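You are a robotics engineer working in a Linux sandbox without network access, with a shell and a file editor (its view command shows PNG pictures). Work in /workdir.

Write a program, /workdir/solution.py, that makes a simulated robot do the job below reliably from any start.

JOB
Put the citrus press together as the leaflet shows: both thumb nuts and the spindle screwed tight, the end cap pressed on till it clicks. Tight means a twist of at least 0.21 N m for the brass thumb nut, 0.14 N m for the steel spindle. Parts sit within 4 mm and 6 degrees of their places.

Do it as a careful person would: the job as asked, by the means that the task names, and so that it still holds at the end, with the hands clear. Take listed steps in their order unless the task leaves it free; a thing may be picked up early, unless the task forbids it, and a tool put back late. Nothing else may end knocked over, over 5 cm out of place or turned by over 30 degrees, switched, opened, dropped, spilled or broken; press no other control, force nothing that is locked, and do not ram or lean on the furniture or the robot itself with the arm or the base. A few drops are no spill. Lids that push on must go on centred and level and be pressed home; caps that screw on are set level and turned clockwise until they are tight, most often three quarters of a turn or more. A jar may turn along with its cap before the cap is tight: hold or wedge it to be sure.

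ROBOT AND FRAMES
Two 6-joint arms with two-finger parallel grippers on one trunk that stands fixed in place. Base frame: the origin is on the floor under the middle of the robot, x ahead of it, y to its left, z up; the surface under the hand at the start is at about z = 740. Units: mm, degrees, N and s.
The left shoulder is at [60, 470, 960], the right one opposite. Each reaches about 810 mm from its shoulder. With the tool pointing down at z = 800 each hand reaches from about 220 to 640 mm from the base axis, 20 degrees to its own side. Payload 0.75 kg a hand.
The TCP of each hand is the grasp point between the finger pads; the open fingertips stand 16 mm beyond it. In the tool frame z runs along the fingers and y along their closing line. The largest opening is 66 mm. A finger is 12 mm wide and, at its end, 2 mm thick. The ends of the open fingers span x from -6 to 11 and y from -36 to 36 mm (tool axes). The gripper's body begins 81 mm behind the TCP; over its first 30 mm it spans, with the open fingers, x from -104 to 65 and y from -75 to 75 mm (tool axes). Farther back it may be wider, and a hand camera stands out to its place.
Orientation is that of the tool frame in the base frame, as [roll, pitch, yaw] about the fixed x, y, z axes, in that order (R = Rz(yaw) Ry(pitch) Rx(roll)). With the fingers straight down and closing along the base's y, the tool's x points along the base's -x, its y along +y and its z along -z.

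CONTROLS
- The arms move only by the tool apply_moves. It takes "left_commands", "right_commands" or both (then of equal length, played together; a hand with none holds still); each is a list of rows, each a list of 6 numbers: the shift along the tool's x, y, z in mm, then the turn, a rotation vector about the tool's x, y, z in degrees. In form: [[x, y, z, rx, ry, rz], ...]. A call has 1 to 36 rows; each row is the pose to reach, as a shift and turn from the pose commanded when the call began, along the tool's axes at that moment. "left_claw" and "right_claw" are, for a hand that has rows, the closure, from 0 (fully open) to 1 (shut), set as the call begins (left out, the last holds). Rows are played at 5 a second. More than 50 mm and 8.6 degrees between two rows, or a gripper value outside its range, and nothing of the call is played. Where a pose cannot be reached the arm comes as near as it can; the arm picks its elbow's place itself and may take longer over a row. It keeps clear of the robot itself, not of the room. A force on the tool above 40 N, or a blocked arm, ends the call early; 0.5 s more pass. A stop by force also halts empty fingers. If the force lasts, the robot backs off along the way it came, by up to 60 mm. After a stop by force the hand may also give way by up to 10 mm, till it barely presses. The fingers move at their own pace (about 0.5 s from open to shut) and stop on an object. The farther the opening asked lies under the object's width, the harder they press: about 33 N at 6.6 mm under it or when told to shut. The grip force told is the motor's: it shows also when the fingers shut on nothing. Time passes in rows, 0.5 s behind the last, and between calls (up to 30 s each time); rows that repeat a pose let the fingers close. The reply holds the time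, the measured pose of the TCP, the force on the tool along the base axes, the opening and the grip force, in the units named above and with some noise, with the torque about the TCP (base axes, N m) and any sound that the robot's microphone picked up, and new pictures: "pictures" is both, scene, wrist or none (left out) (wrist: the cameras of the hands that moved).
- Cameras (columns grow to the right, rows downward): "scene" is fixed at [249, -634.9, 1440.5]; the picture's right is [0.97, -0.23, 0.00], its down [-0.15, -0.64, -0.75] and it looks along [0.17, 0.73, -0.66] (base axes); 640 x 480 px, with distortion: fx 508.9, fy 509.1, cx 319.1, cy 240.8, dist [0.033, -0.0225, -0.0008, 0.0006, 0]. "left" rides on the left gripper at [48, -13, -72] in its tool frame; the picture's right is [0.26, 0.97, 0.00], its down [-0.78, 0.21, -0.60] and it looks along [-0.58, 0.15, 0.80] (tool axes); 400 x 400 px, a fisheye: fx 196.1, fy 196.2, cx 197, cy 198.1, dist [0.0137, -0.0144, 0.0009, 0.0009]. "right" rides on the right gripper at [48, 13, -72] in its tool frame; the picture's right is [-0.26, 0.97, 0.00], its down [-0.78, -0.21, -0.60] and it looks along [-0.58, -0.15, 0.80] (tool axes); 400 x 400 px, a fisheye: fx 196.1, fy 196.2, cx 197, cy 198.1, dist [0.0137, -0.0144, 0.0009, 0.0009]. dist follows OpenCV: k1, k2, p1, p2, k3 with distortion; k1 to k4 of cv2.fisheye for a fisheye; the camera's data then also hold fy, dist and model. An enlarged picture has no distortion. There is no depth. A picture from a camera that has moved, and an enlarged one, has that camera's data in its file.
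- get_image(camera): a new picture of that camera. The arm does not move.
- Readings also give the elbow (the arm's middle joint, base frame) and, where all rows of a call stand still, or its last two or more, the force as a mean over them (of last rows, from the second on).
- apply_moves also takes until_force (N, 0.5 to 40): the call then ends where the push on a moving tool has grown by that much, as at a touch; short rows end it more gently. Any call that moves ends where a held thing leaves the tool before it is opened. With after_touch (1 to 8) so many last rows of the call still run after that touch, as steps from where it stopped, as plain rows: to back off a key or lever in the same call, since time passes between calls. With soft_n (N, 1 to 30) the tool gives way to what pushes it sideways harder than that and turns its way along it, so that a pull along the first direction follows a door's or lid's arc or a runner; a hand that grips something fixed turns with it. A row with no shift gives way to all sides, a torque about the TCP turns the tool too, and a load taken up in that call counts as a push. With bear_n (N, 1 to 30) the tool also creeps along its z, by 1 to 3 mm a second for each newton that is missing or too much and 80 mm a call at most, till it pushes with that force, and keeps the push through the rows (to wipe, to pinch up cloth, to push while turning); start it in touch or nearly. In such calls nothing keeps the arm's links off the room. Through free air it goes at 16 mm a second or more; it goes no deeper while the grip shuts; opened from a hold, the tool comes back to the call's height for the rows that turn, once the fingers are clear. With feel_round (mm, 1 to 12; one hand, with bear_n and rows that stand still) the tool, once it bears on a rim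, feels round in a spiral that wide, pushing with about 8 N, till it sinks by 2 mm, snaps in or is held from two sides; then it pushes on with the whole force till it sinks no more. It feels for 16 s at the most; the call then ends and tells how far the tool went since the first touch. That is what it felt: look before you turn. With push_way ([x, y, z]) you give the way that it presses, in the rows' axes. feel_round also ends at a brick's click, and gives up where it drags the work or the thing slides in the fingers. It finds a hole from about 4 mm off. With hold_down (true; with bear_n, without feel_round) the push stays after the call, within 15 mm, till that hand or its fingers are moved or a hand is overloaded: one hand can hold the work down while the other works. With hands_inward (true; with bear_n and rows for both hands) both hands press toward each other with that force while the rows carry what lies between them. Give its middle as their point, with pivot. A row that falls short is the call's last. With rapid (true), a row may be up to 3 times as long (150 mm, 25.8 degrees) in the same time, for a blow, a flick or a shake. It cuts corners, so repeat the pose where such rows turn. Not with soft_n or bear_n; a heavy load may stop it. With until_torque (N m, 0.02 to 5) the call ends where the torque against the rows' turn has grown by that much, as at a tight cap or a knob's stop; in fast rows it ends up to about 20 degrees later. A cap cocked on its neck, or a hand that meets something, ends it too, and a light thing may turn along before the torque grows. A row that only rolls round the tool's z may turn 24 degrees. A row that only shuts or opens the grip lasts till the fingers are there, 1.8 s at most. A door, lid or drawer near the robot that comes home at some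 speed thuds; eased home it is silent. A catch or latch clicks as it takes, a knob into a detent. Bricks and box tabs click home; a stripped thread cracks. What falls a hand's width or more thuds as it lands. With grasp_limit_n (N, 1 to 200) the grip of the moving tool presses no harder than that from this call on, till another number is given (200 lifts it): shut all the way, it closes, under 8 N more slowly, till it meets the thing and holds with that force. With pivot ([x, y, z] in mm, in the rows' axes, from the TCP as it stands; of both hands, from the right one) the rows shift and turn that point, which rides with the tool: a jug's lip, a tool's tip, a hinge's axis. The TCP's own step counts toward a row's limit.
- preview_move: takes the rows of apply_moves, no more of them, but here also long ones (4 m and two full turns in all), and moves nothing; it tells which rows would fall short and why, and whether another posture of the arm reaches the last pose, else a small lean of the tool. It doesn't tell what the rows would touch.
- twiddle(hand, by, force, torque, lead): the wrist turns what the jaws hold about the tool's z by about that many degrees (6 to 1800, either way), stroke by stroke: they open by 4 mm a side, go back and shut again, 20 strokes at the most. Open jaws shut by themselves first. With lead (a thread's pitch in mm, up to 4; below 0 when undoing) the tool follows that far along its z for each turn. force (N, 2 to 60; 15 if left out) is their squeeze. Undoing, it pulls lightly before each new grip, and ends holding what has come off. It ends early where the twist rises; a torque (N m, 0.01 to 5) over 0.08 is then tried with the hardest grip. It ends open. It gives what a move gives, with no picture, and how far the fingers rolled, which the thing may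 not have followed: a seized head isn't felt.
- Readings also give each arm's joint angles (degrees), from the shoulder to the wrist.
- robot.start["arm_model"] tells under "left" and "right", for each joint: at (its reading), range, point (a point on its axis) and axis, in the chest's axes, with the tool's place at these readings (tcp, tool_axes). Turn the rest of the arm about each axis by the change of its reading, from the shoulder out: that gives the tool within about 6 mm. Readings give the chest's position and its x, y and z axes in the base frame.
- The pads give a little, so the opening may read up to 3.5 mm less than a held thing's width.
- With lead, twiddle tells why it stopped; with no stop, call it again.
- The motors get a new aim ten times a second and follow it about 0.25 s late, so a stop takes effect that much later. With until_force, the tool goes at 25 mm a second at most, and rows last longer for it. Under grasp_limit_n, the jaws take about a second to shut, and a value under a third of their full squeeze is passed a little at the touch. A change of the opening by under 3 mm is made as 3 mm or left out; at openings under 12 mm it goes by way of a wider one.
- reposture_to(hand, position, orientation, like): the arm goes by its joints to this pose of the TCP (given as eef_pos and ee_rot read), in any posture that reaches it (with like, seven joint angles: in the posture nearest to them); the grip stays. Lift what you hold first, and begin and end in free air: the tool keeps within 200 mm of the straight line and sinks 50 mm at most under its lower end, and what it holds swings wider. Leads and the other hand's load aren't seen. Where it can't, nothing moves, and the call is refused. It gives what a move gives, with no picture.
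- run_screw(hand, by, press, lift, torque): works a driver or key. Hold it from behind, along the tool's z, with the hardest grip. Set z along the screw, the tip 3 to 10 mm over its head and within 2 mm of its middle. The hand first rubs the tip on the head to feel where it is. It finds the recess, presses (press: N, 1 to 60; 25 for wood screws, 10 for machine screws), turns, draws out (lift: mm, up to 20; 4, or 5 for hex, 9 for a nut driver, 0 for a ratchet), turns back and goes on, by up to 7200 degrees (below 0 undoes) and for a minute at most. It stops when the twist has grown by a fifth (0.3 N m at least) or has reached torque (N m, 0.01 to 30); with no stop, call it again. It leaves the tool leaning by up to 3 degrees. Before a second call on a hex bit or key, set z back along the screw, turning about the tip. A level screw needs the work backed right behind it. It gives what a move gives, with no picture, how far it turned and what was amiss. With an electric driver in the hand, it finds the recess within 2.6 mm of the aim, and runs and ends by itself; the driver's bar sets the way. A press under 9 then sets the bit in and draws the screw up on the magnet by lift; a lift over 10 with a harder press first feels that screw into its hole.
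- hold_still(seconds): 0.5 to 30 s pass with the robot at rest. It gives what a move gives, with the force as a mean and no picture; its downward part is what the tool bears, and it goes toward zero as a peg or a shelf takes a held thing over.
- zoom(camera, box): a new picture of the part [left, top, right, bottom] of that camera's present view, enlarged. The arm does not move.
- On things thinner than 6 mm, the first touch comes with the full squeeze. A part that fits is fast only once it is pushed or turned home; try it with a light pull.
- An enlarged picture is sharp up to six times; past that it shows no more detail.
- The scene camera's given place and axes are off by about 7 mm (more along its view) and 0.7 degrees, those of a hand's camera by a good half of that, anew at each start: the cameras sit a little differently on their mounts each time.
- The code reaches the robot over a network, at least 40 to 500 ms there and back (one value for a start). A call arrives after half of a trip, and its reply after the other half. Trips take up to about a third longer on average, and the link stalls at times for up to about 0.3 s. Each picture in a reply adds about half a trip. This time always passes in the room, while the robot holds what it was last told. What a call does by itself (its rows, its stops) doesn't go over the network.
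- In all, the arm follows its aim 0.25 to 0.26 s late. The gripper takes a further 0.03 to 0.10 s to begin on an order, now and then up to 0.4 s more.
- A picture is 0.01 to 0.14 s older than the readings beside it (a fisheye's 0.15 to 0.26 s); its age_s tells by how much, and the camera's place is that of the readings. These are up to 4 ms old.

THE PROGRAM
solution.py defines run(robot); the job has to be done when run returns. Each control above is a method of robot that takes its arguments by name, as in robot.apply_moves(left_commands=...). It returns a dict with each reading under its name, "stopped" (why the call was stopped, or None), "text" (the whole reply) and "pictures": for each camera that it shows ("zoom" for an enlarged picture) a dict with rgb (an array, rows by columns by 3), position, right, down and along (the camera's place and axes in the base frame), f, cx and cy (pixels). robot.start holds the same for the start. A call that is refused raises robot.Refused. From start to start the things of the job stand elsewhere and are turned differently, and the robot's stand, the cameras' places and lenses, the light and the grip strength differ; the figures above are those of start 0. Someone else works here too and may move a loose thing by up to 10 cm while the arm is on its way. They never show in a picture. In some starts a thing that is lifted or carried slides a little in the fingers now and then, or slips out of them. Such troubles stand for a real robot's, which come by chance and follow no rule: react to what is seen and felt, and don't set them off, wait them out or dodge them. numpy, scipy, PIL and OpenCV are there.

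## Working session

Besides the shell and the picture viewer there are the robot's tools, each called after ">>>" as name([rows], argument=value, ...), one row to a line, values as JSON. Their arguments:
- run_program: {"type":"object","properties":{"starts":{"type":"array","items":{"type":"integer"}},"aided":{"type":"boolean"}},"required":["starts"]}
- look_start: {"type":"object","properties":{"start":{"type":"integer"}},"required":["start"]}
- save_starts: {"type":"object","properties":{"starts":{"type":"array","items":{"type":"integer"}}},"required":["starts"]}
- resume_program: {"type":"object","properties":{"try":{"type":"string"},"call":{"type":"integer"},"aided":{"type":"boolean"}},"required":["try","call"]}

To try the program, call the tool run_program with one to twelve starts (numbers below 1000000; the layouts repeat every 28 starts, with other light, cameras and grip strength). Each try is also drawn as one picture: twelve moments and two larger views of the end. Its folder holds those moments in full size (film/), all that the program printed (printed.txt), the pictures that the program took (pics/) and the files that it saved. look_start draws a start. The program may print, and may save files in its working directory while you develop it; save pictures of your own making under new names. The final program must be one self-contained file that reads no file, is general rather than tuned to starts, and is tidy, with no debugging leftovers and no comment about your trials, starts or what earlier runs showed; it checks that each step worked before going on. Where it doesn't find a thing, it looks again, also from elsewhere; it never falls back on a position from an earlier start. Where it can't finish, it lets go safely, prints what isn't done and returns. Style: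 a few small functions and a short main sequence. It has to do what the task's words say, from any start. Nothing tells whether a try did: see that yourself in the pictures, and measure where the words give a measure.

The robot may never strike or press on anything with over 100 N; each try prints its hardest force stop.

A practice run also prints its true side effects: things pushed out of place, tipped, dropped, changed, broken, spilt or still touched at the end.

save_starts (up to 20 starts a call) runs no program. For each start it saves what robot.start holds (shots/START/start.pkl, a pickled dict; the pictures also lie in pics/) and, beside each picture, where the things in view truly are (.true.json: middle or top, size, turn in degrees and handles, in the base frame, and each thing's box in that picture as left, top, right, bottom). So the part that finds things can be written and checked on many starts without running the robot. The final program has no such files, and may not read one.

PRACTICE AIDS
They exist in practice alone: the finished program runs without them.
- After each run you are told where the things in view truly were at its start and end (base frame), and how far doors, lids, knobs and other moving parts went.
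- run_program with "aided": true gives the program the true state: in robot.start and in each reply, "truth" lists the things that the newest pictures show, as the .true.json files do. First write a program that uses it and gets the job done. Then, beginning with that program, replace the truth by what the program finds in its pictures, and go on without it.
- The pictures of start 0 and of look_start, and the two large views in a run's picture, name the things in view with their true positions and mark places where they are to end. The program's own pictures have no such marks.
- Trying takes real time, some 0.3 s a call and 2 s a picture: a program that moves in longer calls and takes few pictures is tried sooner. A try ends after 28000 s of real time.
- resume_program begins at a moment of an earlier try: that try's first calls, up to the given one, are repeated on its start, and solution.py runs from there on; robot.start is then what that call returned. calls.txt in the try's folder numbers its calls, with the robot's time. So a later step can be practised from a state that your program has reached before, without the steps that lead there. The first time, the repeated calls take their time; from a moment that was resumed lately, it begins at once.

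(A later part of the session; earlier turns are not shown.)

```bash
cd /workdir; cat src/j_*.py src/k_*.py src/l_*.py
```

```text
# ---------------------------------------------------------------- ways through the room

MARGINS = [1, 1, 3, 3, 3, 2, 12, 12, 8, 3]  # for the arm's pieces, and for what it holds
LEAFLET = 680.0  # it stands behind the parts, and no nearer than this
COLUMN_SKINS = [solid.skin(5) for solid in BASE.solids[1:]]
MIDDLE = np.array([520.0, 20.0, 830.0])
POSTS = {"left": (330, 370, 1070), "right": (330, -210, 1070)}
RETREAT = np.array([330.0, 520.0, 1120.0])


class Room:
    """What one arm has to keep clear of just now; or with some things supposed at other poses, or gone."""

    def __init__(self, arm, supposed=()):
        self.arm, self.held = arm, None if arm.held in dict(supposed) else arm.held
        poses = {**{thing: thing.pose for thing in arm.world.things if thing is not arm.held}, **dict(supposed)}
        things = [(thing.kind, T) for thing, T in poses.items() if T is not None]
        self.clouds = [(carry(T, kind.skin), 0) for kind, T in things]
        self.clouds += [(carry(T, skin), 5) for kind, T in things if kind is BASE for skin in COLUMN_SKINS]
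        self.clouds += [(carry(T, hull.skin), 25) for T, hull in arm_pieces(-arm.side, arm.other.joints, OPEN)]
        self.middles = np.array([(cloud.min(0) + cloud.max(0)) / 2 for cloud, _ in self.clouds])
        self.radii = np.array([norm(np.ptp(cloud, axis=0)) / 2 + berth for cloud, berth in self.clouds])
        self.leaflet = max([LEAFLET] + [thing.middle[0] + thing.kind.radius + 10 for thing in arm.world.things])

    def gaps(self, q, opening):
        """What is left, beyond the margins, between each piece of the arm and all that is near it."""
        pieces, held, gaps = arm_pieces(self.arm.side, q, opening), self.held, []
        pieces += [(pieces[0][0] @ held.local, held.kind.bounds)] if held else []
        for (T, hull), margin in zip(pieces, MARGINS):
            corners, back = carry(T, hull.corners), inv(T)
            heights = corners[:, 2] - TABLE
            found = [heights.min(), self.leaflet - (corners[:, 0] - 0.45 * heights).max(),
                     PLATFORM.beyond(corners).min()]
            apart = norm(self.middles - carry(T, hull.middle), axis=1) - self.radii - hull.radius
            for cloud, berth in itertools.compress(self.clouds, apart < 30):
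                found.append(hull.beyond(carry(back, cloud)).min() - berth)
            gaps += [gap - margin for gap in found]
        return np.array(gaps)


def routes(start, end):
    """Ever more roundabout ways between two sets of joint angles."""
    yield [start, end]
    chance = np.random.default_rng(0)
    for lift in (10, 20, 35):
        raised = [q - [0, min(lift, q[1] + 90), 0, 0, 0, 0] for q in (start, end)]
        yield from ([start, *via, end] for via in (raised[:1], raised[1:], raised))
    for _ in range(30):
        via = (start + end) / 2 + chance.uniform(-1, 1, 6) * [35, 25, 25, 50, 40, 50] - [0, 20, 0, 0, 0, 0]
        yield [start, np.clip(via, JOINT_RANGE[0] + 15, JOINT_RANGE[1] - 15), end]


def free_way(arm, goal):
    """Joint angles along a way through free air; None if none is found."""
    room = Room(arm)
    at_ends = min(room.gaps(q, arm.gap).min() for q in (arm.joints, goal))
    for least in (min(20, at_ends - 2), min(5, at_ends - 2)):
        for route in routes(arm.joints, goal):
            path = sweep(arm.side, route)
            if all(room.gaps(q, arm.gap).min() >= least for q in path):
                return path
    return None


def travel(arm, goal, may_ask=True):
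    """Takes the arm through free air to these joint angles. The other arm makes way if need be."""
    if abs(goal - arm.joints).max() > 2:
        path, other = free_way(arm, goal), arm.other
        if not path and may_ask and not other.held:
            travel(other, facing(other, RETREAT * [1, other.side, 1], MIDDLE), False)
            path = free_way(arm, goal)
        if not path:
            raise Trouble(f"no free way for the {arm.name} arm")
        arm.way_out = None
        arm.fly(path)
    arm.way_out = arm.pose


def facing(arm, place, target, spins=(0, 180), past=18):
    """The easiest joint angles that turn the camera on the target, with the hand at place and the
    fingers pointing so many degrees past it."""
    poses = [pointing(place, target, spin) @ about("y", past) for spin in spins]
    return max((q for T in poses for q in postures(arm.side, T)), key=lambda q: min(ease(q), 35) - 0.1 * norm(q[3:]))


def stand_by(arm):
    """Takes the arm to its post, from where it watches the press."""
    base = arm.world.base
    travel(arm, facing(arm, POSTS[arm.name], base.middle + 20 * UP if base else MIDDLE))


def attend(arm, height):
    """Takes the arm to its post, so that no finger hides the press at that height."""
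    travel(arm, facing(arm, POSTS[arm.name], carry(arm.world.base.pose, (0, 0, height)), past=2))


# ---------------------------------------------------------------- getting to know the table

# Where the left hand looks from; the right hand's places are their mirror images.
OUTLOOKS = [((380, 120, 1090), -20, 5), ((540, 110, 1070), -35, 25), ((570, 330, 1090), -10, 15), ((340, 330, 1120), 0, 0)]
BASE_LOOKS = [((330, 130, 1070), 80), ((380, 260, 1050), 170), ((450, 300, 1060), -70)]
TILE = 200


def tiles(arm, area):
    """Views of those squares of the area that lie well before the arm's camera."""
    counts = np.ceil(np.ptp(area, axis=0) / TILE).astype(int)
    half, views = np.ptp(area, axis=0) / counts / 2, []
    eye, ahead = Camera(arm).pose[:3, 3], Camera(arm).pose[:3, 2] + arm.pose[:3, 2]
    for middle in grid(*[np.linspace(a + h, b - h, n) for (a, b), h, n in zip(area.T, half, counts)], [TABLE]):
        if angle(middle - eye, ahead) < 40 and norm(middle - eye) < 580:
            views.append(arm.zoom(middle + grid(*[(-h - 15, h + 15) for h in half], (0, 50))))
    return [view for view in views if view]


def red_patches(views):
    """Rough poses for the base: those of the widest red patches, without what hangs on to them."""
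    red = np.uint8(colour_map({view: view.uncovered([]) for view in views}, "red", WHOLE_TABLE, 15) > 0.45)
    depth = cv2.distanceTransform(cv2.morphologyEx(red, cv2.MORPH_CLOSE, np.ones((7, 7))), cv2.DIST_L2, 5)
    cores = cv2.findContours(np.uint8(depth > 0.62 * depth.max()), cv2.RETR_EXTERNAL, cv2.CHAIN_APPROX_SIMPLE)[0]
    return [shift(*np.multiply(middle[::-1], CELL) + WHOLE_TABLE[0], TABLE) @ about("z", 90 * (wide > high) - turn)
            for middle, (wide, high), turn in map(cv2.minAreaRect, sorted(cores, key=cv2.contourArea)[:-3:-1])]


def sight_base(view, T, others):
    """Fits the base near T, however far off it truly is along the line of sight."""
    for (tilt, turn), far in itertools.product(((3, 0), (6, 0), (4, 90)), (1, 0.88, 1.13, 0.77)):
        expected, doubt = inv(view.camera.pose) @ T @ about("z", turn), spread(8, (tilt, tilt, 6))
        expected[:3, 3] *= far
        doubt[:3, :3] += np.outer(*[0.05 * inv(expected)[:3, 3]] * 2)
        seen = fit(view, BASE, expected, doubt, others, 12)
        if seen and seen.found > 0.68 and seen.count > 250:
            return seen
    return None


def lock_on(arm):
    """Finds the base with a camera whose own pose may still be off by some degrees, and ties the two together."""
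    world = arm.world
    for T in red_patches(tiles(arm, WHOLE_TABLE)):
        view = arm.zoom(carry(T, 1.15 * np.vstack(BASE.outlines)))
        if seen := view and sight_base(view, T, [thing for thing in world.things if thing.parent is world.base]):
            T = view.camera.pose @ seen.pose
            if world.base is None:
                world.base = Thing(BASE)
                world.settle(world.base, shift(*T[:2, 3], TABLE) @ about("z", heading(T[:2, 0])), 100, 20)
            half_turn = about("z", 180 * (world.base.pose[:3, 0] @ T[:3, 0] < 0))
            weight = transfer(half_turn) @ seen.weight @ transfer(half_turn)
            world.belief.measure(view.camera, world.base, seen.pose @ half_turn, weight)
            return True
    return False


def sees_base(arm, tries):
    return arm.world.refine(arm.zoom(arm.world.base.middle + 140 * BALL), arm.world.base, 0.64, tries)


def find_base(world):
    """Looks with both cameras where the base is."""
    if not any([sees_base(arm, 30) for arm in world.arms]):
        world.settle(world.base, world.base.pose, 40, 20)
        if not any([lock_on(arm) or sees_base(arm, 60) for arm in world.arms]):
            raise Trouble("the base was not found")


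def calibrate(arm):
    """Looks at the base from all round, which shows how far the arm's joints are off."""
    world, mirror, seen = arm.world, np.array([1, arm.side, 1]), int(lock_on(arm))
    for k, (place, spin) in itertools.product((0, 1, -0.5), BASE_LOOKS):
        place, spin = np.add(place, (-30 * k, -40 * k, 20 * abs(k))) * mirror, (spin - 40 * k) * arm.side
        travel(arm, facing(arm, place, world.base.middle if world.base else MIDDLE, [spin]))
        seen += seen and sees_base(arm, 20) or lock_on(arm)
        if seen == 4:
            return
    if seen < 2:
        raise Trouble("the base was not found")


def overview(arm):
    """Views of the arm's side of the table from above, from somewhat other places each time."""
    world, views = arm.world, []
    aside = about("z", 137 * world.rounds)[:3, 0] * 35 * bool(world.rounds)
    for place, yaw, tilt in OUTLOOKS:
        T = leaning((place + aside) * [1, arm.side, 1], yaw * arm.side, tilt)
        with contextlib.suppress(Trouble):
            travel(arm, postures(arm.side, T)[0])
        sees_base(arm, 4)
        views += tiles(arm, WHOLE_TABLE)
    arm.wood = wood_tint([view.image for view in views])
    stand_by(arm)
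    return views


def missing(world):
    kinds = [thing.kind for thing in world.things]
    return [kind for kind in LOOSE for _ in range(kind.count - kinds.count(kind))]


def search(world, views, area):
    """Adds to the known things those missing ones that the views show in the area."""
    for odd, enough in ((world.rounds > 0, 1.28), (True, 1.1), (True, 0.98)):
        for merit, kind, T in candidates(dict.fromkeys(missing(world)), views, area, world.things, odd):
            if merit > enough and kind in missing(world) and not clashes(kind, T, world.things):
                thing = Thing(kind)
                world.settle(thing, T)
                for view in best_views(views, thing.middle, 3):
                    world.refine(view, thing)


def tabletop(world, views):
    """The table before the leaflet. Its edges lie beyond the things' middles, where it gets darker most steeply."""
    light = colour_map({view: view.uncovered([]) for view in views}, "table", WHOLE_TABLE, 0)
    middles = (np.array([thing.middle[:2] for thing in world.things]) - WHOLE_TABLE[0]) / CELL
    low, high = np.clip([middles.min(0), middles.max(0)], 4, np.subtract(light.shape, 5)).astype(int)
    rise_x = np.median((light[4:] - light[:-4])[:, low[1]:high[1]], 1)
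    rise_y = np.median((light[:, 4:] - light[:, :-4])[low[0]:high[0]], 0)
    near, right, left = rise_x[:low[0]].argmax(), rise_y[:low[1]].argmax(), high[1] + rise_y[high[1] - 2:].argmin() - 2
    (near, right), (_, left) = (np.array([(near, right), (near, left)]) + 2) * CELL + WHOLE_TABLE[0]
    return Hull(grid((near, LEAFLET), (right, left)))


def survey(world):
    for arm in world.arms:
        arm.follow(sweep(arm.side, [arm.joints, arm.joints - [0, 12, 0, 0, 0, 0]]))
    for arm in world.arms:
        stand_by(arm)
    views = []
    for arm in world.arms:
        calibrate(arm)
        views += overview(arm)
    search(world, views, WHOLE_TABLE)
    world.tabletop = tabletop(world, views)


def look_round(world):
    """Checks that the loose things still are where they were, and searches for those that are not."""
    world.rounds += 1
    views = [view for arm in world.arms for view in overview(arm)]
    for thing in world.loose():
        world.settle(thing, thing.pose, 1, 1)
        if sum(bool(world.refine(view, thing, 0.5)) for view in best_views(views, thing.middle, 5)) < 2:
            world.lose(thing)
    search(world, views, WHOLE_TABLE)


# ---------------------------------------------------------------- choosing a grasp

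# A way to hold a part: its width there, how far down the fingers may reach, the tilts of the tool, how
# far from the middle, by how much more the tool tilts on its way out of the press, the tool's spins,
# a cost for a poor view or hold of the part, and the fingers' opening if it is not the usual one.
Grip = namedtuple("Grip", "width low tilts off swing spins poor opening", defaults=[(0, 0), 0, (0, 180), 0, None])
GRIPS = {DISH: [Grip(58, 6.5, (0, 25, 35, 45)), Grip(58, 6.5, (45,), swing=30)],
         BEAKER: [Grip(56, 46, (0, 25, 35, 50, 60)), Grip(56, 46, (50,), swing=28)],
         SLEEVE: [Grip(22, 60, (0, 35, 55, 62))],
         BRACKET: [Grip(58, 1.5, (0, 10, 25, 35, 44))],
         CONE: [Grip(58, 21, (0, 25, 35, 45, 60))],
         SIEVE: [Grip(54, 8.5, (0, 25, 35, 45))],
         REAMER: [Grip(36, 9, (0, 25, 35, 45)), Grip(36, 5, (70,), poor=1)],
         SPRING: [Grip(19.6, 36, (35, 55), spins=(0,)), Grip(19.6, 36, (0,), poor=2.2),
                  Grip(19.6, 36, (35, 55), spins=(180,), poor=1)],
         PLATE: [Grip(56, 1.5, (0, 25, 35, 44))],
         BRIDGE: [Grip(30, 2.5, (0, 25, 35, 44))],
         NUT: [Grip(29.4, 6, (0, 25, 38, 48))],
         SPINDLE: [Grip(26, 29, (0, 25, 40, 55, 70, 90, 125, 140)), Grip(15.5, 25.5, (90,), (-12, 0), spins=(90, -90), poor=0.25),
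                   *(Grip(15.5, 25.5, (90,), (-8.5, 10 * side), spins=(90 * side,), poor=2) for side in (1, -1)),
                   Grip(10, 49, (40, 55, 70, 90), poor=2, opening=22), Grip(9.6, 8, (90, 110, 125, 140), poor=2, opening=22)],
         WHEEL: [Grip(54.8, 2, (0, 25, 35, 45))],
         CAP: [Grip(20, 2.5, (0, 25, 35, 48)), Grip(20, 6, (37,))],
         BASE: [Grip(9, 46, (66, 72), (22, 0)), Grip(9, 60, (66,), (22, 0))]}
# For parts that have fallen upside down: the width, and how far down the fingers may reach.
UPSIDE_DOWN = {DISH: (58, 2), BEAKER: (50.5, 30), CONE: (58, 1.5), SIEVE: (54, 1.5), NUT: (29.4, 1.5), CAP: (20, 4)}
HOVER = 90

Visit = namedtuple("Visit", "cost frame above")
Move = namedtuple("Move", "cost thing arm hold pick place")


class Hold:
    """The tool's pose on a part that stands at rest."""

    def __init__(self, grip, tilt, spin, rest=np.eye(4)):
        T = leaning((*grip.off, 0), 0, tilt, spin) @ inv(PAD if tilt else shift(z=PAD[2, 3]))
        tips = np.vstack([finger(sign, grip.width).corners[:4] for sign in (1, -1)])
        self.pose = inv(rest) @ shift(z=grip.low - carry(T, tips)[:, 2].min()) @ T
        self.width, self.opening, self.tilt = grip.width, grip.opening or np.clip(grip.width + 16, 36, OPEN), tilt
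        self.swing, self.cost = grip.swing, min(tilt, 60) / 30 + grip.swing / 60 + grip.poor


def holds_on(grips, rest=np.eye(4)):
    return [Hold(grip, tilt, spin, rest) for grip in grips for tilt in grip.tilts for spin in grip.spins if tilt or not spin]


HOLDS = {kind: holds_on(grips) for kind, grips in GRIPS.items()}
for each, (width, low) in UPSIDE_DOWN.items():
    HOLDS[each] += holds_on([Grip(width, low, (0, 25, 40, 48))], each.rests[-1])


def upside_down(thing):
    return thing.kind in UPSIDE_DOWN and thing.pose[2, 2] < -0.8


def turns_of(kind, T):
    """The frames that leave a part at T as it is."""
    level = kind.symmetry or abs(T[2, 2]) > 0.998
    step = kind.symmetry or (5 if abs(T[2, 2]) < 0.2 else 15)
    return [T @ about("z", turn + (0 if level else heading(T[2]))) for turn in range(0, 360, step)]


def best_visit(room, frames, hold, rise):
    """Of the part's frames, the one on which the hand can best come straight down by rise."""
    side, error, leeway, options, best = room.arm.side, room.arm.joints - room.arm.command, room.arm.world.leeway, [], None
    for frame in frames:
        T = frame @ hold.pose
        for q in postures(side, T) if T[2, 2] < -0.3 else ():
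            top = shift(z=rise) @ T @ about("y", hold.swing * np.sign(T[2, 0]) * (rise > HOVER))
            path = ease(q - error) > -leeway and straight(side, q, top, 25)
            worst = min(map(ease, np.array([q] + path) - error)) if path else 0
            if path and worst > 0.3 - leeway:
                cramped = 2 * ramp(worst, 30, 0) ** 2 + 3 * max(-worst, 0)
                options.append((cramped + norm(q[3:]) / 300 + 3 * abs(T[2, 1]), frame, [q] + path))
    for cost, frame, path in sorted(options, key=first):
        if best and cost > best.cost:
            break
        crowding = 0
        for q in path:
            gaps = room.gaps(q, hold.opening)
            lacking = max(-gaps.min(), 0)
            crowding = max(crowding, (ramp(gaps, 14, 0) ** 2).sum() + 3 * lacking + 100 * (lacking > leeway))
            if crowding > 100:
                break
        if crowding < 100 and (best is None or cost + crowding / 2 < best.cost):
            best = Visit(cost + crowding / 2, frame, path[-1])
    return best


def visits(world, thing, T, supposed=()):
    """For a thing supposed at T: a function that gives an arm's best visit with a hold, or None."""
    room, frames = functools.cache(lambda arm: Room(arm, {**dict(supposed), thing: T})), turns_of(thing.kind, T)
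    in_press = clearance(T[:2, 3], BASE, world.base.pose) < 0
    rise = max(TABLE + TIP + 25 - T[2, 3], 35) if in_press else HOVER
    return functools.cache(lambda arm, hold: best_visit(room(arm), frames, hold, rise))


def best_move(world, thing, picks, places):
    moves = [Move(hold.cost + pick.cost + place.cost + 0.7 * world.failed.count((arm, hold)), thing, arm, hold, pick, place)
             for arm in world.arms for hold in HOLDS[thing.kind]
             if (place := places(arm, hold)) and (pick := picks(arm, hold))]
    return min(moves, key=lambda move: move.cost, default=None)


def spots(world, thing, kept_free=(), lean=None):
    """Free poses for a thing on the table, outside the outlines to be kept free; the handiest first.
    At a lean at which it cannot rest, it tips over by itself when it is let go."""
    kind, axes = thing.kind, [np.arange(a, b, CELL) for a, b in WHOLE_TABLE.T]
    cells, places = grid(*axes), grid(np.arange(240, 690, 15.0), np.arange(-450, 460, 15.0))
    room = np.min([clearance(cells, other.kind, other.pose) - 15 * (other.kind is BASE)
                   for other in world.things if other is not thing] + [hull.beyond(cells) for hull in kept_free], 0)
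    room = np.where(world.tabletop.beyond(cells) < -12, room, 0).reshape(len(axes[0]), -1)
    reaches = [norm(places - shoulder(side)[:2], axis=1) for side in (1, np.sign(thing.middle[1] + 1e-6))]
    awkward, options = sum(ramp(far, 480, 780) ** 2 + ramp(far, 330, 200) for far in reaches), []
    lean = (180 if upside_down(thing) else 90 * (kind is SPINDLE)) if lean is None else lean
    rest = next((T for T in kind.rests if abs(angle(T[:3, 2], UP) - lean) < 8), about("y", lean))
    rest = shift(z=-carry(rest, kind.skin)[:, 2].min()) @ rest
    for yaw in np.arange(0, kind.symmetry or 1, 15) if abs(rest[2, 2]) > 0.99 else np.arange(0, 360, 45):
        under = (places[:, None] + carry(about("z", yaw) @ rest, kind.skin[::5])[:, :2] - WHOLE_TABLE[0]) / CELL
        free = room[tuple(np.clip(under.round().astype(int), 0, np.subtract(room.shape, 1)).T)].min(0)
        merit = np.where(free > 12, ramp(free, 0, 60) - awkward, -np.inf)
        while np.isfinite(merit.max()):
            options.append((merit.max(), shift(*places[merit.argmax()], TABLE) @ about("z", yaw) @ rest))
            merit[norm(places - places[merit.argmax()], axis=1) < 40] = -np.inf
    return [T for _, T in sorted(options, key=first, reverse=True)]


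def move_aside(world, thing, free):
    """A move that takes a thing to one of the first of these spots, if there is one."""
    here = visits(world, thing, thing.pose)
    moves = (best_move(world, thing, here, visits(world, thing, spot)) for spot in itertools.islice(free, 40))
    return next(filter(None, moves), None) if best_move(world, thing, here, here) else None


def relay(world, thing, here, there, lean=None):
    """The best move of a thing to a spot from where a second move takes it there; (cost, move) or None."""
    relays = []
    for spot in spots(world, thing, (), lean)[:40 + 2 * (lean or 0)] if best_move(world, thing, here, here) else ():
        between = visits(world, thing, spot)
        second = len(relays) < 3 and best_move(world, thing, between, there)
        if move := second and best_move(world, thing, here, between):
            relays.append((move.cost + second.cost, move))
    return min(relays, key=first, default=None)


def turn_over(world, thing):
    """A move that lays an upside-down thing on its side, from where it can be stood up; or takes it to more room."""
    upright = visits(world, thing, spots(world, thing, (), 0)[0])
    found = relay(world, thing, visits(world, thing, thing.pose), upright, 90)
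    return found[1] if found else move_aside(world, thing, spots(world, thing))


def next_move(world, things, goal):
    """The move that takes one of the things to goal; else one to a spot from where it can get there;
    else one that makes room. Tells whether it is the first of these."""
    ends = [(thing, visits(world, thing, thing.pose), visits(world, thing, goal)) for thing in things]
    if direct := [move for end in ends if (move := best_move(world, *end))]:
        return min(direct, key=first), True
    if relays := [found for end in ends if (found := relay(world, *end))]:
        return min(relays, key=first)[1], False
    if move := upside_down(things[0]) and turn_over(world, things[0]):
        return move, False
    thing, here, _ = ends[0]
    crowded = goal if best_move(world, thing, here, here) else thing.pose
    near = sorted(set(world.loose()) - {thing}, key=lambda other: norm(other.middle - crowded[:3, 3]))
    for k, other in enumerate(near[:5], 1):
        freed = visits(world, thing, crowded, dict.fromkeys(near[:k]))
        free = (T for T in spots(world, other) if norm((T - crowded)[:2, 3]) > 60 + norm(other.middle - crowded[:3, 3]))
        if move := best_move(world, thing, freed, freed) and move_aside(world, other, free):
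            return move, False
    raise Trouble(f"the {thing.kind.name} cannot be got to its place")
```

```bash
cd /workdir; cat src/m_*.py src/n_*.py
```

```text
# ---------------------------------------------------------------- taking and putting down

def raised(T, by):
    return shift(z=by) @ T


def steer(arm, T, within=1.0, step=20):
    """Brings the tool to T, with a few corrections if need be."""
    for tries in range(6):
        miss = norm(twist(arm.pose, T).reshape(2, 3), axis=1).max()
        if miss < within + 3 * (tries == 5):
            return
        arm.go(T, step=step)
    raise Trouble(f"the {arm.name} hand stays {miss:.0f} mm off its aim")


def sees(arm, thing):
    """Looks for a thing, and if need be again, allowing for it having moved a little."""
    for tries in (2, 16):
        if arm.world.examine(arm, thing.middle, thing.kind.bounds.radius + 8 + tries, tries).get(thing):
            return True
        arm.world.mistrust(thing)
    return False


def confirm(arm, thing):
    if not sees(arm, thing):
        raise Trouble(f"the {thing.kind.name} is not where it was")


def shut(arm, thing, hold):
    arm.hold = hold
    arm.play([arm.command] * 4, grasp_limit_n=200, **{arm.name + "_claw": 1})
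    if not -5 < arm.gap - hold.width < 2:
        raise Trouble(f"the fingers shut to {arm.gap} mm on the {thing.kind.name}")


def grasp(arm, thing, hold, aim):
    """Shuts the fingers on a thing, which centres it between them. Aim is the tool's intended pose on it."""
    off = twist(thing.pose @ aim, arm.pose) * [1, 0, 1, 0, 1, 0]
    shut(arm, thing, hold)
    arm.held, thing.parent, thing.local = thing, arm, inv(moved(aim, off))
    arm.world.belief.define(thing, about_point(spread((1, 0.3, 1), (1, 4, 1)), aim @ PAD))


def approach(arm, thing, hold, visit):
    """Brings the open fingers down round a thing. Gives the tool's intended pose on it."""
    aim = inv(thing.pose) @ visit.frame @ hold.pose
    travel(arm, visit.above)
    arm.open(hold.opening)
    confirm(arm, thing)
    clear = carry(thing.pose, thing.kind.skin)[:, 2].max() + 26 - (thing.pose @ aim)[2, 3]
    clear = min(clear, arm.pose[2, 3] - (thing.pose @ aim)[2, 3])
    arm.way_out = raised(thing.pose @ aim, arm.pose[2, 3] - (thing.pose @ aim)[2, 3])
    arm.go(raised(thing.pose @ aim, clear))
    confirm(arm, thing)
    steer(arm, raised(thing.pose @ aim, clear), 2)
    steer(arm, thing.pose @ aim, 1.2, step=8)
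    return aim


def lift_out(arm, first_rise=15):
    """Takes the hand straight up a little, then back the way that it came down."""
    arm.go(raised(arm.pose, first_rise), step=6)
    if arm.way_out is not None and arm.way_out[2, 3] > arm.pose[2, 3] + 5:
        arm.go(arm.way_out)


def pick(move):
    arm, thing = move.arm, move.thing
    arm.world.heard, arm.world.trying = "", (arm, move.hold)
    grasp(arm, thing, move.hold, approach(arm, thing, move.hold, move.pick))
    lift_out(arm)
    confirm(arm, thing)


def tool_for(arm, goal):
    """The tool pose that puts the held thing at goal, turned about its axis as it is now."""
    turn, symmetry = heading((inv(goal) @ arm.held.pose)[:2, 0]), arm.held.kind.symmetry
    return goal @ about("z", round(turn / symmetry) * symmetry if symmetry else turn) @ inv(arm.held.local)


def offset(thing, goal):
    """How far the thing's underside is from goal: sideways at the worst end, in height, and its tilt."""
    T, reach = inv(goal) @ thing.pose, COLUMN * bool(thing.kind.symmetry)
    ends = carry(T, [(x * np.sign(T[0, 0]), 0, 0) for x in (-reach, reach)]) - [(-reach, 0, 0), (reach, 0, 0)]
    return norm(ends[:, :2], axis=1).max(), ends[:, 2].max(), angle(T[:3, 2], UP)


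def watch(arm):
    """Looks with both cameras at the underside of the held thing, and at what lies round it."""
    world, thing = arm.world, arm.held
    ends, radius = ((-COLUMN, COLUMN), 32) if thing.kind.symmetry else ((0,), max(thing.kind.radius + 10, 30))
    for each in (arm, arm.other):
        found = [world.examine(each, carry(thing.pose, (x, 0, 5)), radius).get(thing) for x in ends]
        if False in found and True not in found and not sees(each, thing) and each is arm:
            raise Trouble(f"the {thing.kind.name} is not in the fingers as it was")


def align(arm, goal, within):
    for _ in range(4):
        sideways, height, tilt = offset(arm.held, goal)
        if sideways < within and abs(height) < 2.5 and tilt < 1.5:
            return
        arm.go(tool_for(arm, goal), step=12)


def let_go(arm):
    """Opens the fingers and takes them out."""
    arm.held = None
    arm.open(arm.hold.opening)
    lift_out(arm, 25)


def put_down(arm, visit):
    """Carries the held thing to a spot on the table."""
    thing, spot = arm.held, visit.frame
    travel(arm, visit.above)
    sees(arm, thing)
    arm.go(tool_for(arm, raised(spot, 12)))
    sees(arm, thing)
    steer(arm, tool_for(arm, raised(spot, 6)), 2, step=8)
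    arm.go(tool_for(arm, raised(spot, -3)), step=3, touching=True)
    arm.world.settle(thing, spot, 3, 3)
    let_go(arm)
    confirm(arm, thing)
    stand_by(arm)


def set_down(move):
    pick(move)
    put_down(move.arm, move.place)


# ---------------------------------------------------------------- bringing the base within reach
# The nuts and the spindle are turned with the left hand upright over them. Where the base stands
# too far off for that, the hand pulls it nearer by one column, and it trails behind.

STATION = np.array([380.0, 90.0])
STRIDE, FARTHEST = 10, 45  # in mm, and in strides
STRIDES = 10  # in one pull; in longer ones the column creeps out of the fingers


def within_reach(T, spare=0):
    far = norm(carry(T, grid((-COLUMN, 0, COLUMN), [0], [0]))[:, :2] - shoulder(1)[:2], axis=1)
    return (far + spare < [535, 510, 535]).all()


def trailed(T, x, way):
    """The base's pose after a short pull on the column at x."""
    turn = np.degrees(x * way @ T[:3, 1] / (COLUMN ** 2 + 76 ** 2))
    return shift(*way) @ T @ shift(x) @ about("z", turn) @ shift(-x)


class Pull:
    """A straight pull on one column that brings the base within reach."""

    def __init__(self, world, x, way):
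        self.world, self.x, self.way, self.trail = world, x, way, [world.base.pose]
        while not within_reach(self.trail[-1], 12) and len(self.trail) < FARTHEST:
            self.trail.append(trailed(self.trail[-1], x, STRIDE * way))
        self.outlines = [Hull(carry(T, BASE.outlines[0])[:, :2]) for T in self.trail]
        self.arm, self.hand, self.hold, self.visit = None, [], None, None

    def nearest(self, thing, T, strides=FARTHEST):
        """How near the base comes to a thing at T, less what is allowed for its straying."""
        points = carry(T, thing.kind.skin[::3])[:, :2]
        gaps = [outline.beyond(points).min() for outline in self.outlines[:strides + 2]]
        return min(gap - min(10 + k, 22, gaps[0] - 3 + k / 2) for k, gap in enumerate(gaps))

    def cost(self):
        hit = [thing.kind for thing in self.world.things if thing.kind is not BASE and self.nearest(thing, thing.pose) < 0]
        overhang = self.world.tabletop.beyond(self.outlines[-1].corners).max()
        if RACK in hit or overhang > 15 or not within_reach(self.trail[-1]):
            return np.inf
        return sum(3 if kind.symmetry else 1 for kind in hit) + len(self.trail) / 20 + norm(self.trail[-1][:2, 3] - STATION) / 120

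    def find_grasp(self, arm):
        """Chooses how this hand takes the column, were the loose things out of the way."""
        base, gone, self.arm = self.world.base, dict.fromkeys(self.world.loose()), arm
        frames = [base.pose @ shift(self.x) @ about("z", turn) for turn in range(0, 360, 15)]
        frames = [frame for frame in frames if angle(frame[:3, 0], -self.way) < (50 if arm.side > 0 else 120)]
        options = [(visit.cost + hold.cost, hold, visit) for hold in HOLDS[BASE]
                   if (visit := best_visit(Room(arm, gone), frames, hold, TIP - 15))]
        for strides, (_, self.hold, self.visit) in itertools.product((FARTHEST, STRIDES), sorted(options, key=first)):
            T, trail = self.visit.frame @ self.hold.pose, self.trail[1:strides + 1]
            down = straight(arm.side, self.visit.above, T)
            along = down and straight(arm.side, down[-1], shift(*self.way * STRIDE * (len(trail) - 0.1)) @ T, STRIDE)
            if along and all(Room(arm, {**gone, base: T}).gaps(q, self.hold.opening).min() > 0 for q, T in zip(along, trail)):
                self.hand = down[-6:] + along
                return True
        return False

    def blocked_by(self, thing, T, strides=FARTHEST):
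        room = Room(self.arm, {**dict.fromkeys(self.world.things), thing: T})
        return self.nearest(thing, T, strides) < 0 or any(
            room.gaps(q, self.hold.opening).min() < 3 for q in self.hand[:strides + 7])

    def cuts_off(self, thing, T):
        """Whether the base, at the end of its way, keeps both hands from a thing at T."""
        world = self.world
        there = visits(world, thing, T, {**dict.fromkeys(world.loose()), world.base: self.trail[-1]})
        return not any(there(arm, hold) for arm in world.arms for hold in HOLDS[thing.kind])

    def set_aside(self, thing, strides=FARTHEST):
        """A move that takes a thing out of the way of so many strides, if there is one."""
        free = (T for T in spots(self.world, thing, self.outlines[:strides + 2:3])
                if not self.blocked_by(thing, T, strides) and not self.cuts_off(thing, T))
        return move_aside(self.world, thing, free)

    def clearing(self):
        """The move that has to come before the pull, if any; and whether things are left that block
        its first strides, or that it cuts off."""
        things = sorted(self.world.loose(), key=lambda thing: (not thing.kind.symmetry, -thing.middle[2]))
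        blockers = [thing for thing in things if self.blocked_by(thing, thing.pose)]
        urgent = [thing for thing in blockers if self.blocked_by(thing, thing.pose, STRIDES)]
        rescues = [self.set_aside(thing) for thing in things if thing not in blockers and self.cuts_off(thing, thing.pose)]
        moves = itertools.chain(map(self.set_aside, blockers), (self.set_aside(thing, STRIDES) for thing in urgent), rescues)
        move = next(filter(None, moves), None)
        return move, urgent and not move, not all(rescues)


def choose_pull(world):
    """The best pull, and the move that has to come before it, if any."""
    home = heading(shoulder(1) - world.base.middle)
    pulls = [Pull(world, x, about("z", home + turn)[:3, 0]) for x in (-COLUMN, COLUMN) for turn in range(-40, 66, 7)]
    pulls, makeshift = sorted(((pull.cost(), pull) for pull in pulls), key=first), None
    for arm, (cost, pull) in itertools.product(world.arms, pulls):
        if cost < np.inf and pull.find_grasp(arm):
            move, blocked, cuts_off = pull.clearing()
            if not blocked and not cuts_off:
                return pull, move
            makeshift = makeshift or not blocked and (copy.copy(pull), move)
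    if not makeshift:
        raise Trouble("the base cannot be pulled within reach")
    return makeshift


def strain(arm, T):
    """Commands the tool to T from the command that stands, whatever holds it back."""
    goal = arm.commands_for(min(postures(arm.side, T), key=lambda q: norm(q - arm.joints))).mean(0)
    arm.play(sweep(arm.side, [arm.command, (arm.command + goal) / 2, goal]))


def tow(pull):
    """Pulls the base some way, and looks where it has got to."""
    world, arm = pull.world, pull.arm
    base, T, strides = world.base, world.base.pose, min(len(pull.trail) - 1, STRIDES)
    approach(arm, base, pull.hold, pull.visit)
    shut(arm, base, pull.hold)
    start, lead, out = arm.pose, 5 * pull.way, arm.way_out
    with contextlib.suppress(Trouble):  # an arm that is held back too far ends this pull early
        for far in STRIDE * np.minimum(np.arange(1.5, strides + 4, 1.5), strides + 0.5):
            before, aim = arm.pose, shift(*pull.way * far) @ start
            strain(arm, shift(*lead) @ aim)
            lead = np.clip(lead + (aim - arm.pose)[:3, 3] * [0.7, 0.7, 0], -70, 70)
            T = trailed(T, pull.x, (arm.pose - before)[:3, 3] * [0.88, 0.88, 0])
    arm.way_out = shift(*(arm.pose - start)[:2, 3]) @ out
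    world.settle(base, T, 6, 8)
    strain(arm, arm.pose)
    let_go(arm)
    stand_by(arm)
    find_base(world)


def bring_base_near(world):
    for _ in range(24):
        if within_reach(world.base.pose):
            return
        pull, move = choose_pull(world)
        if move:
            set_down(move)
        else:
            tow(pull)
    raise Trouble("the base did not come within reach")
```

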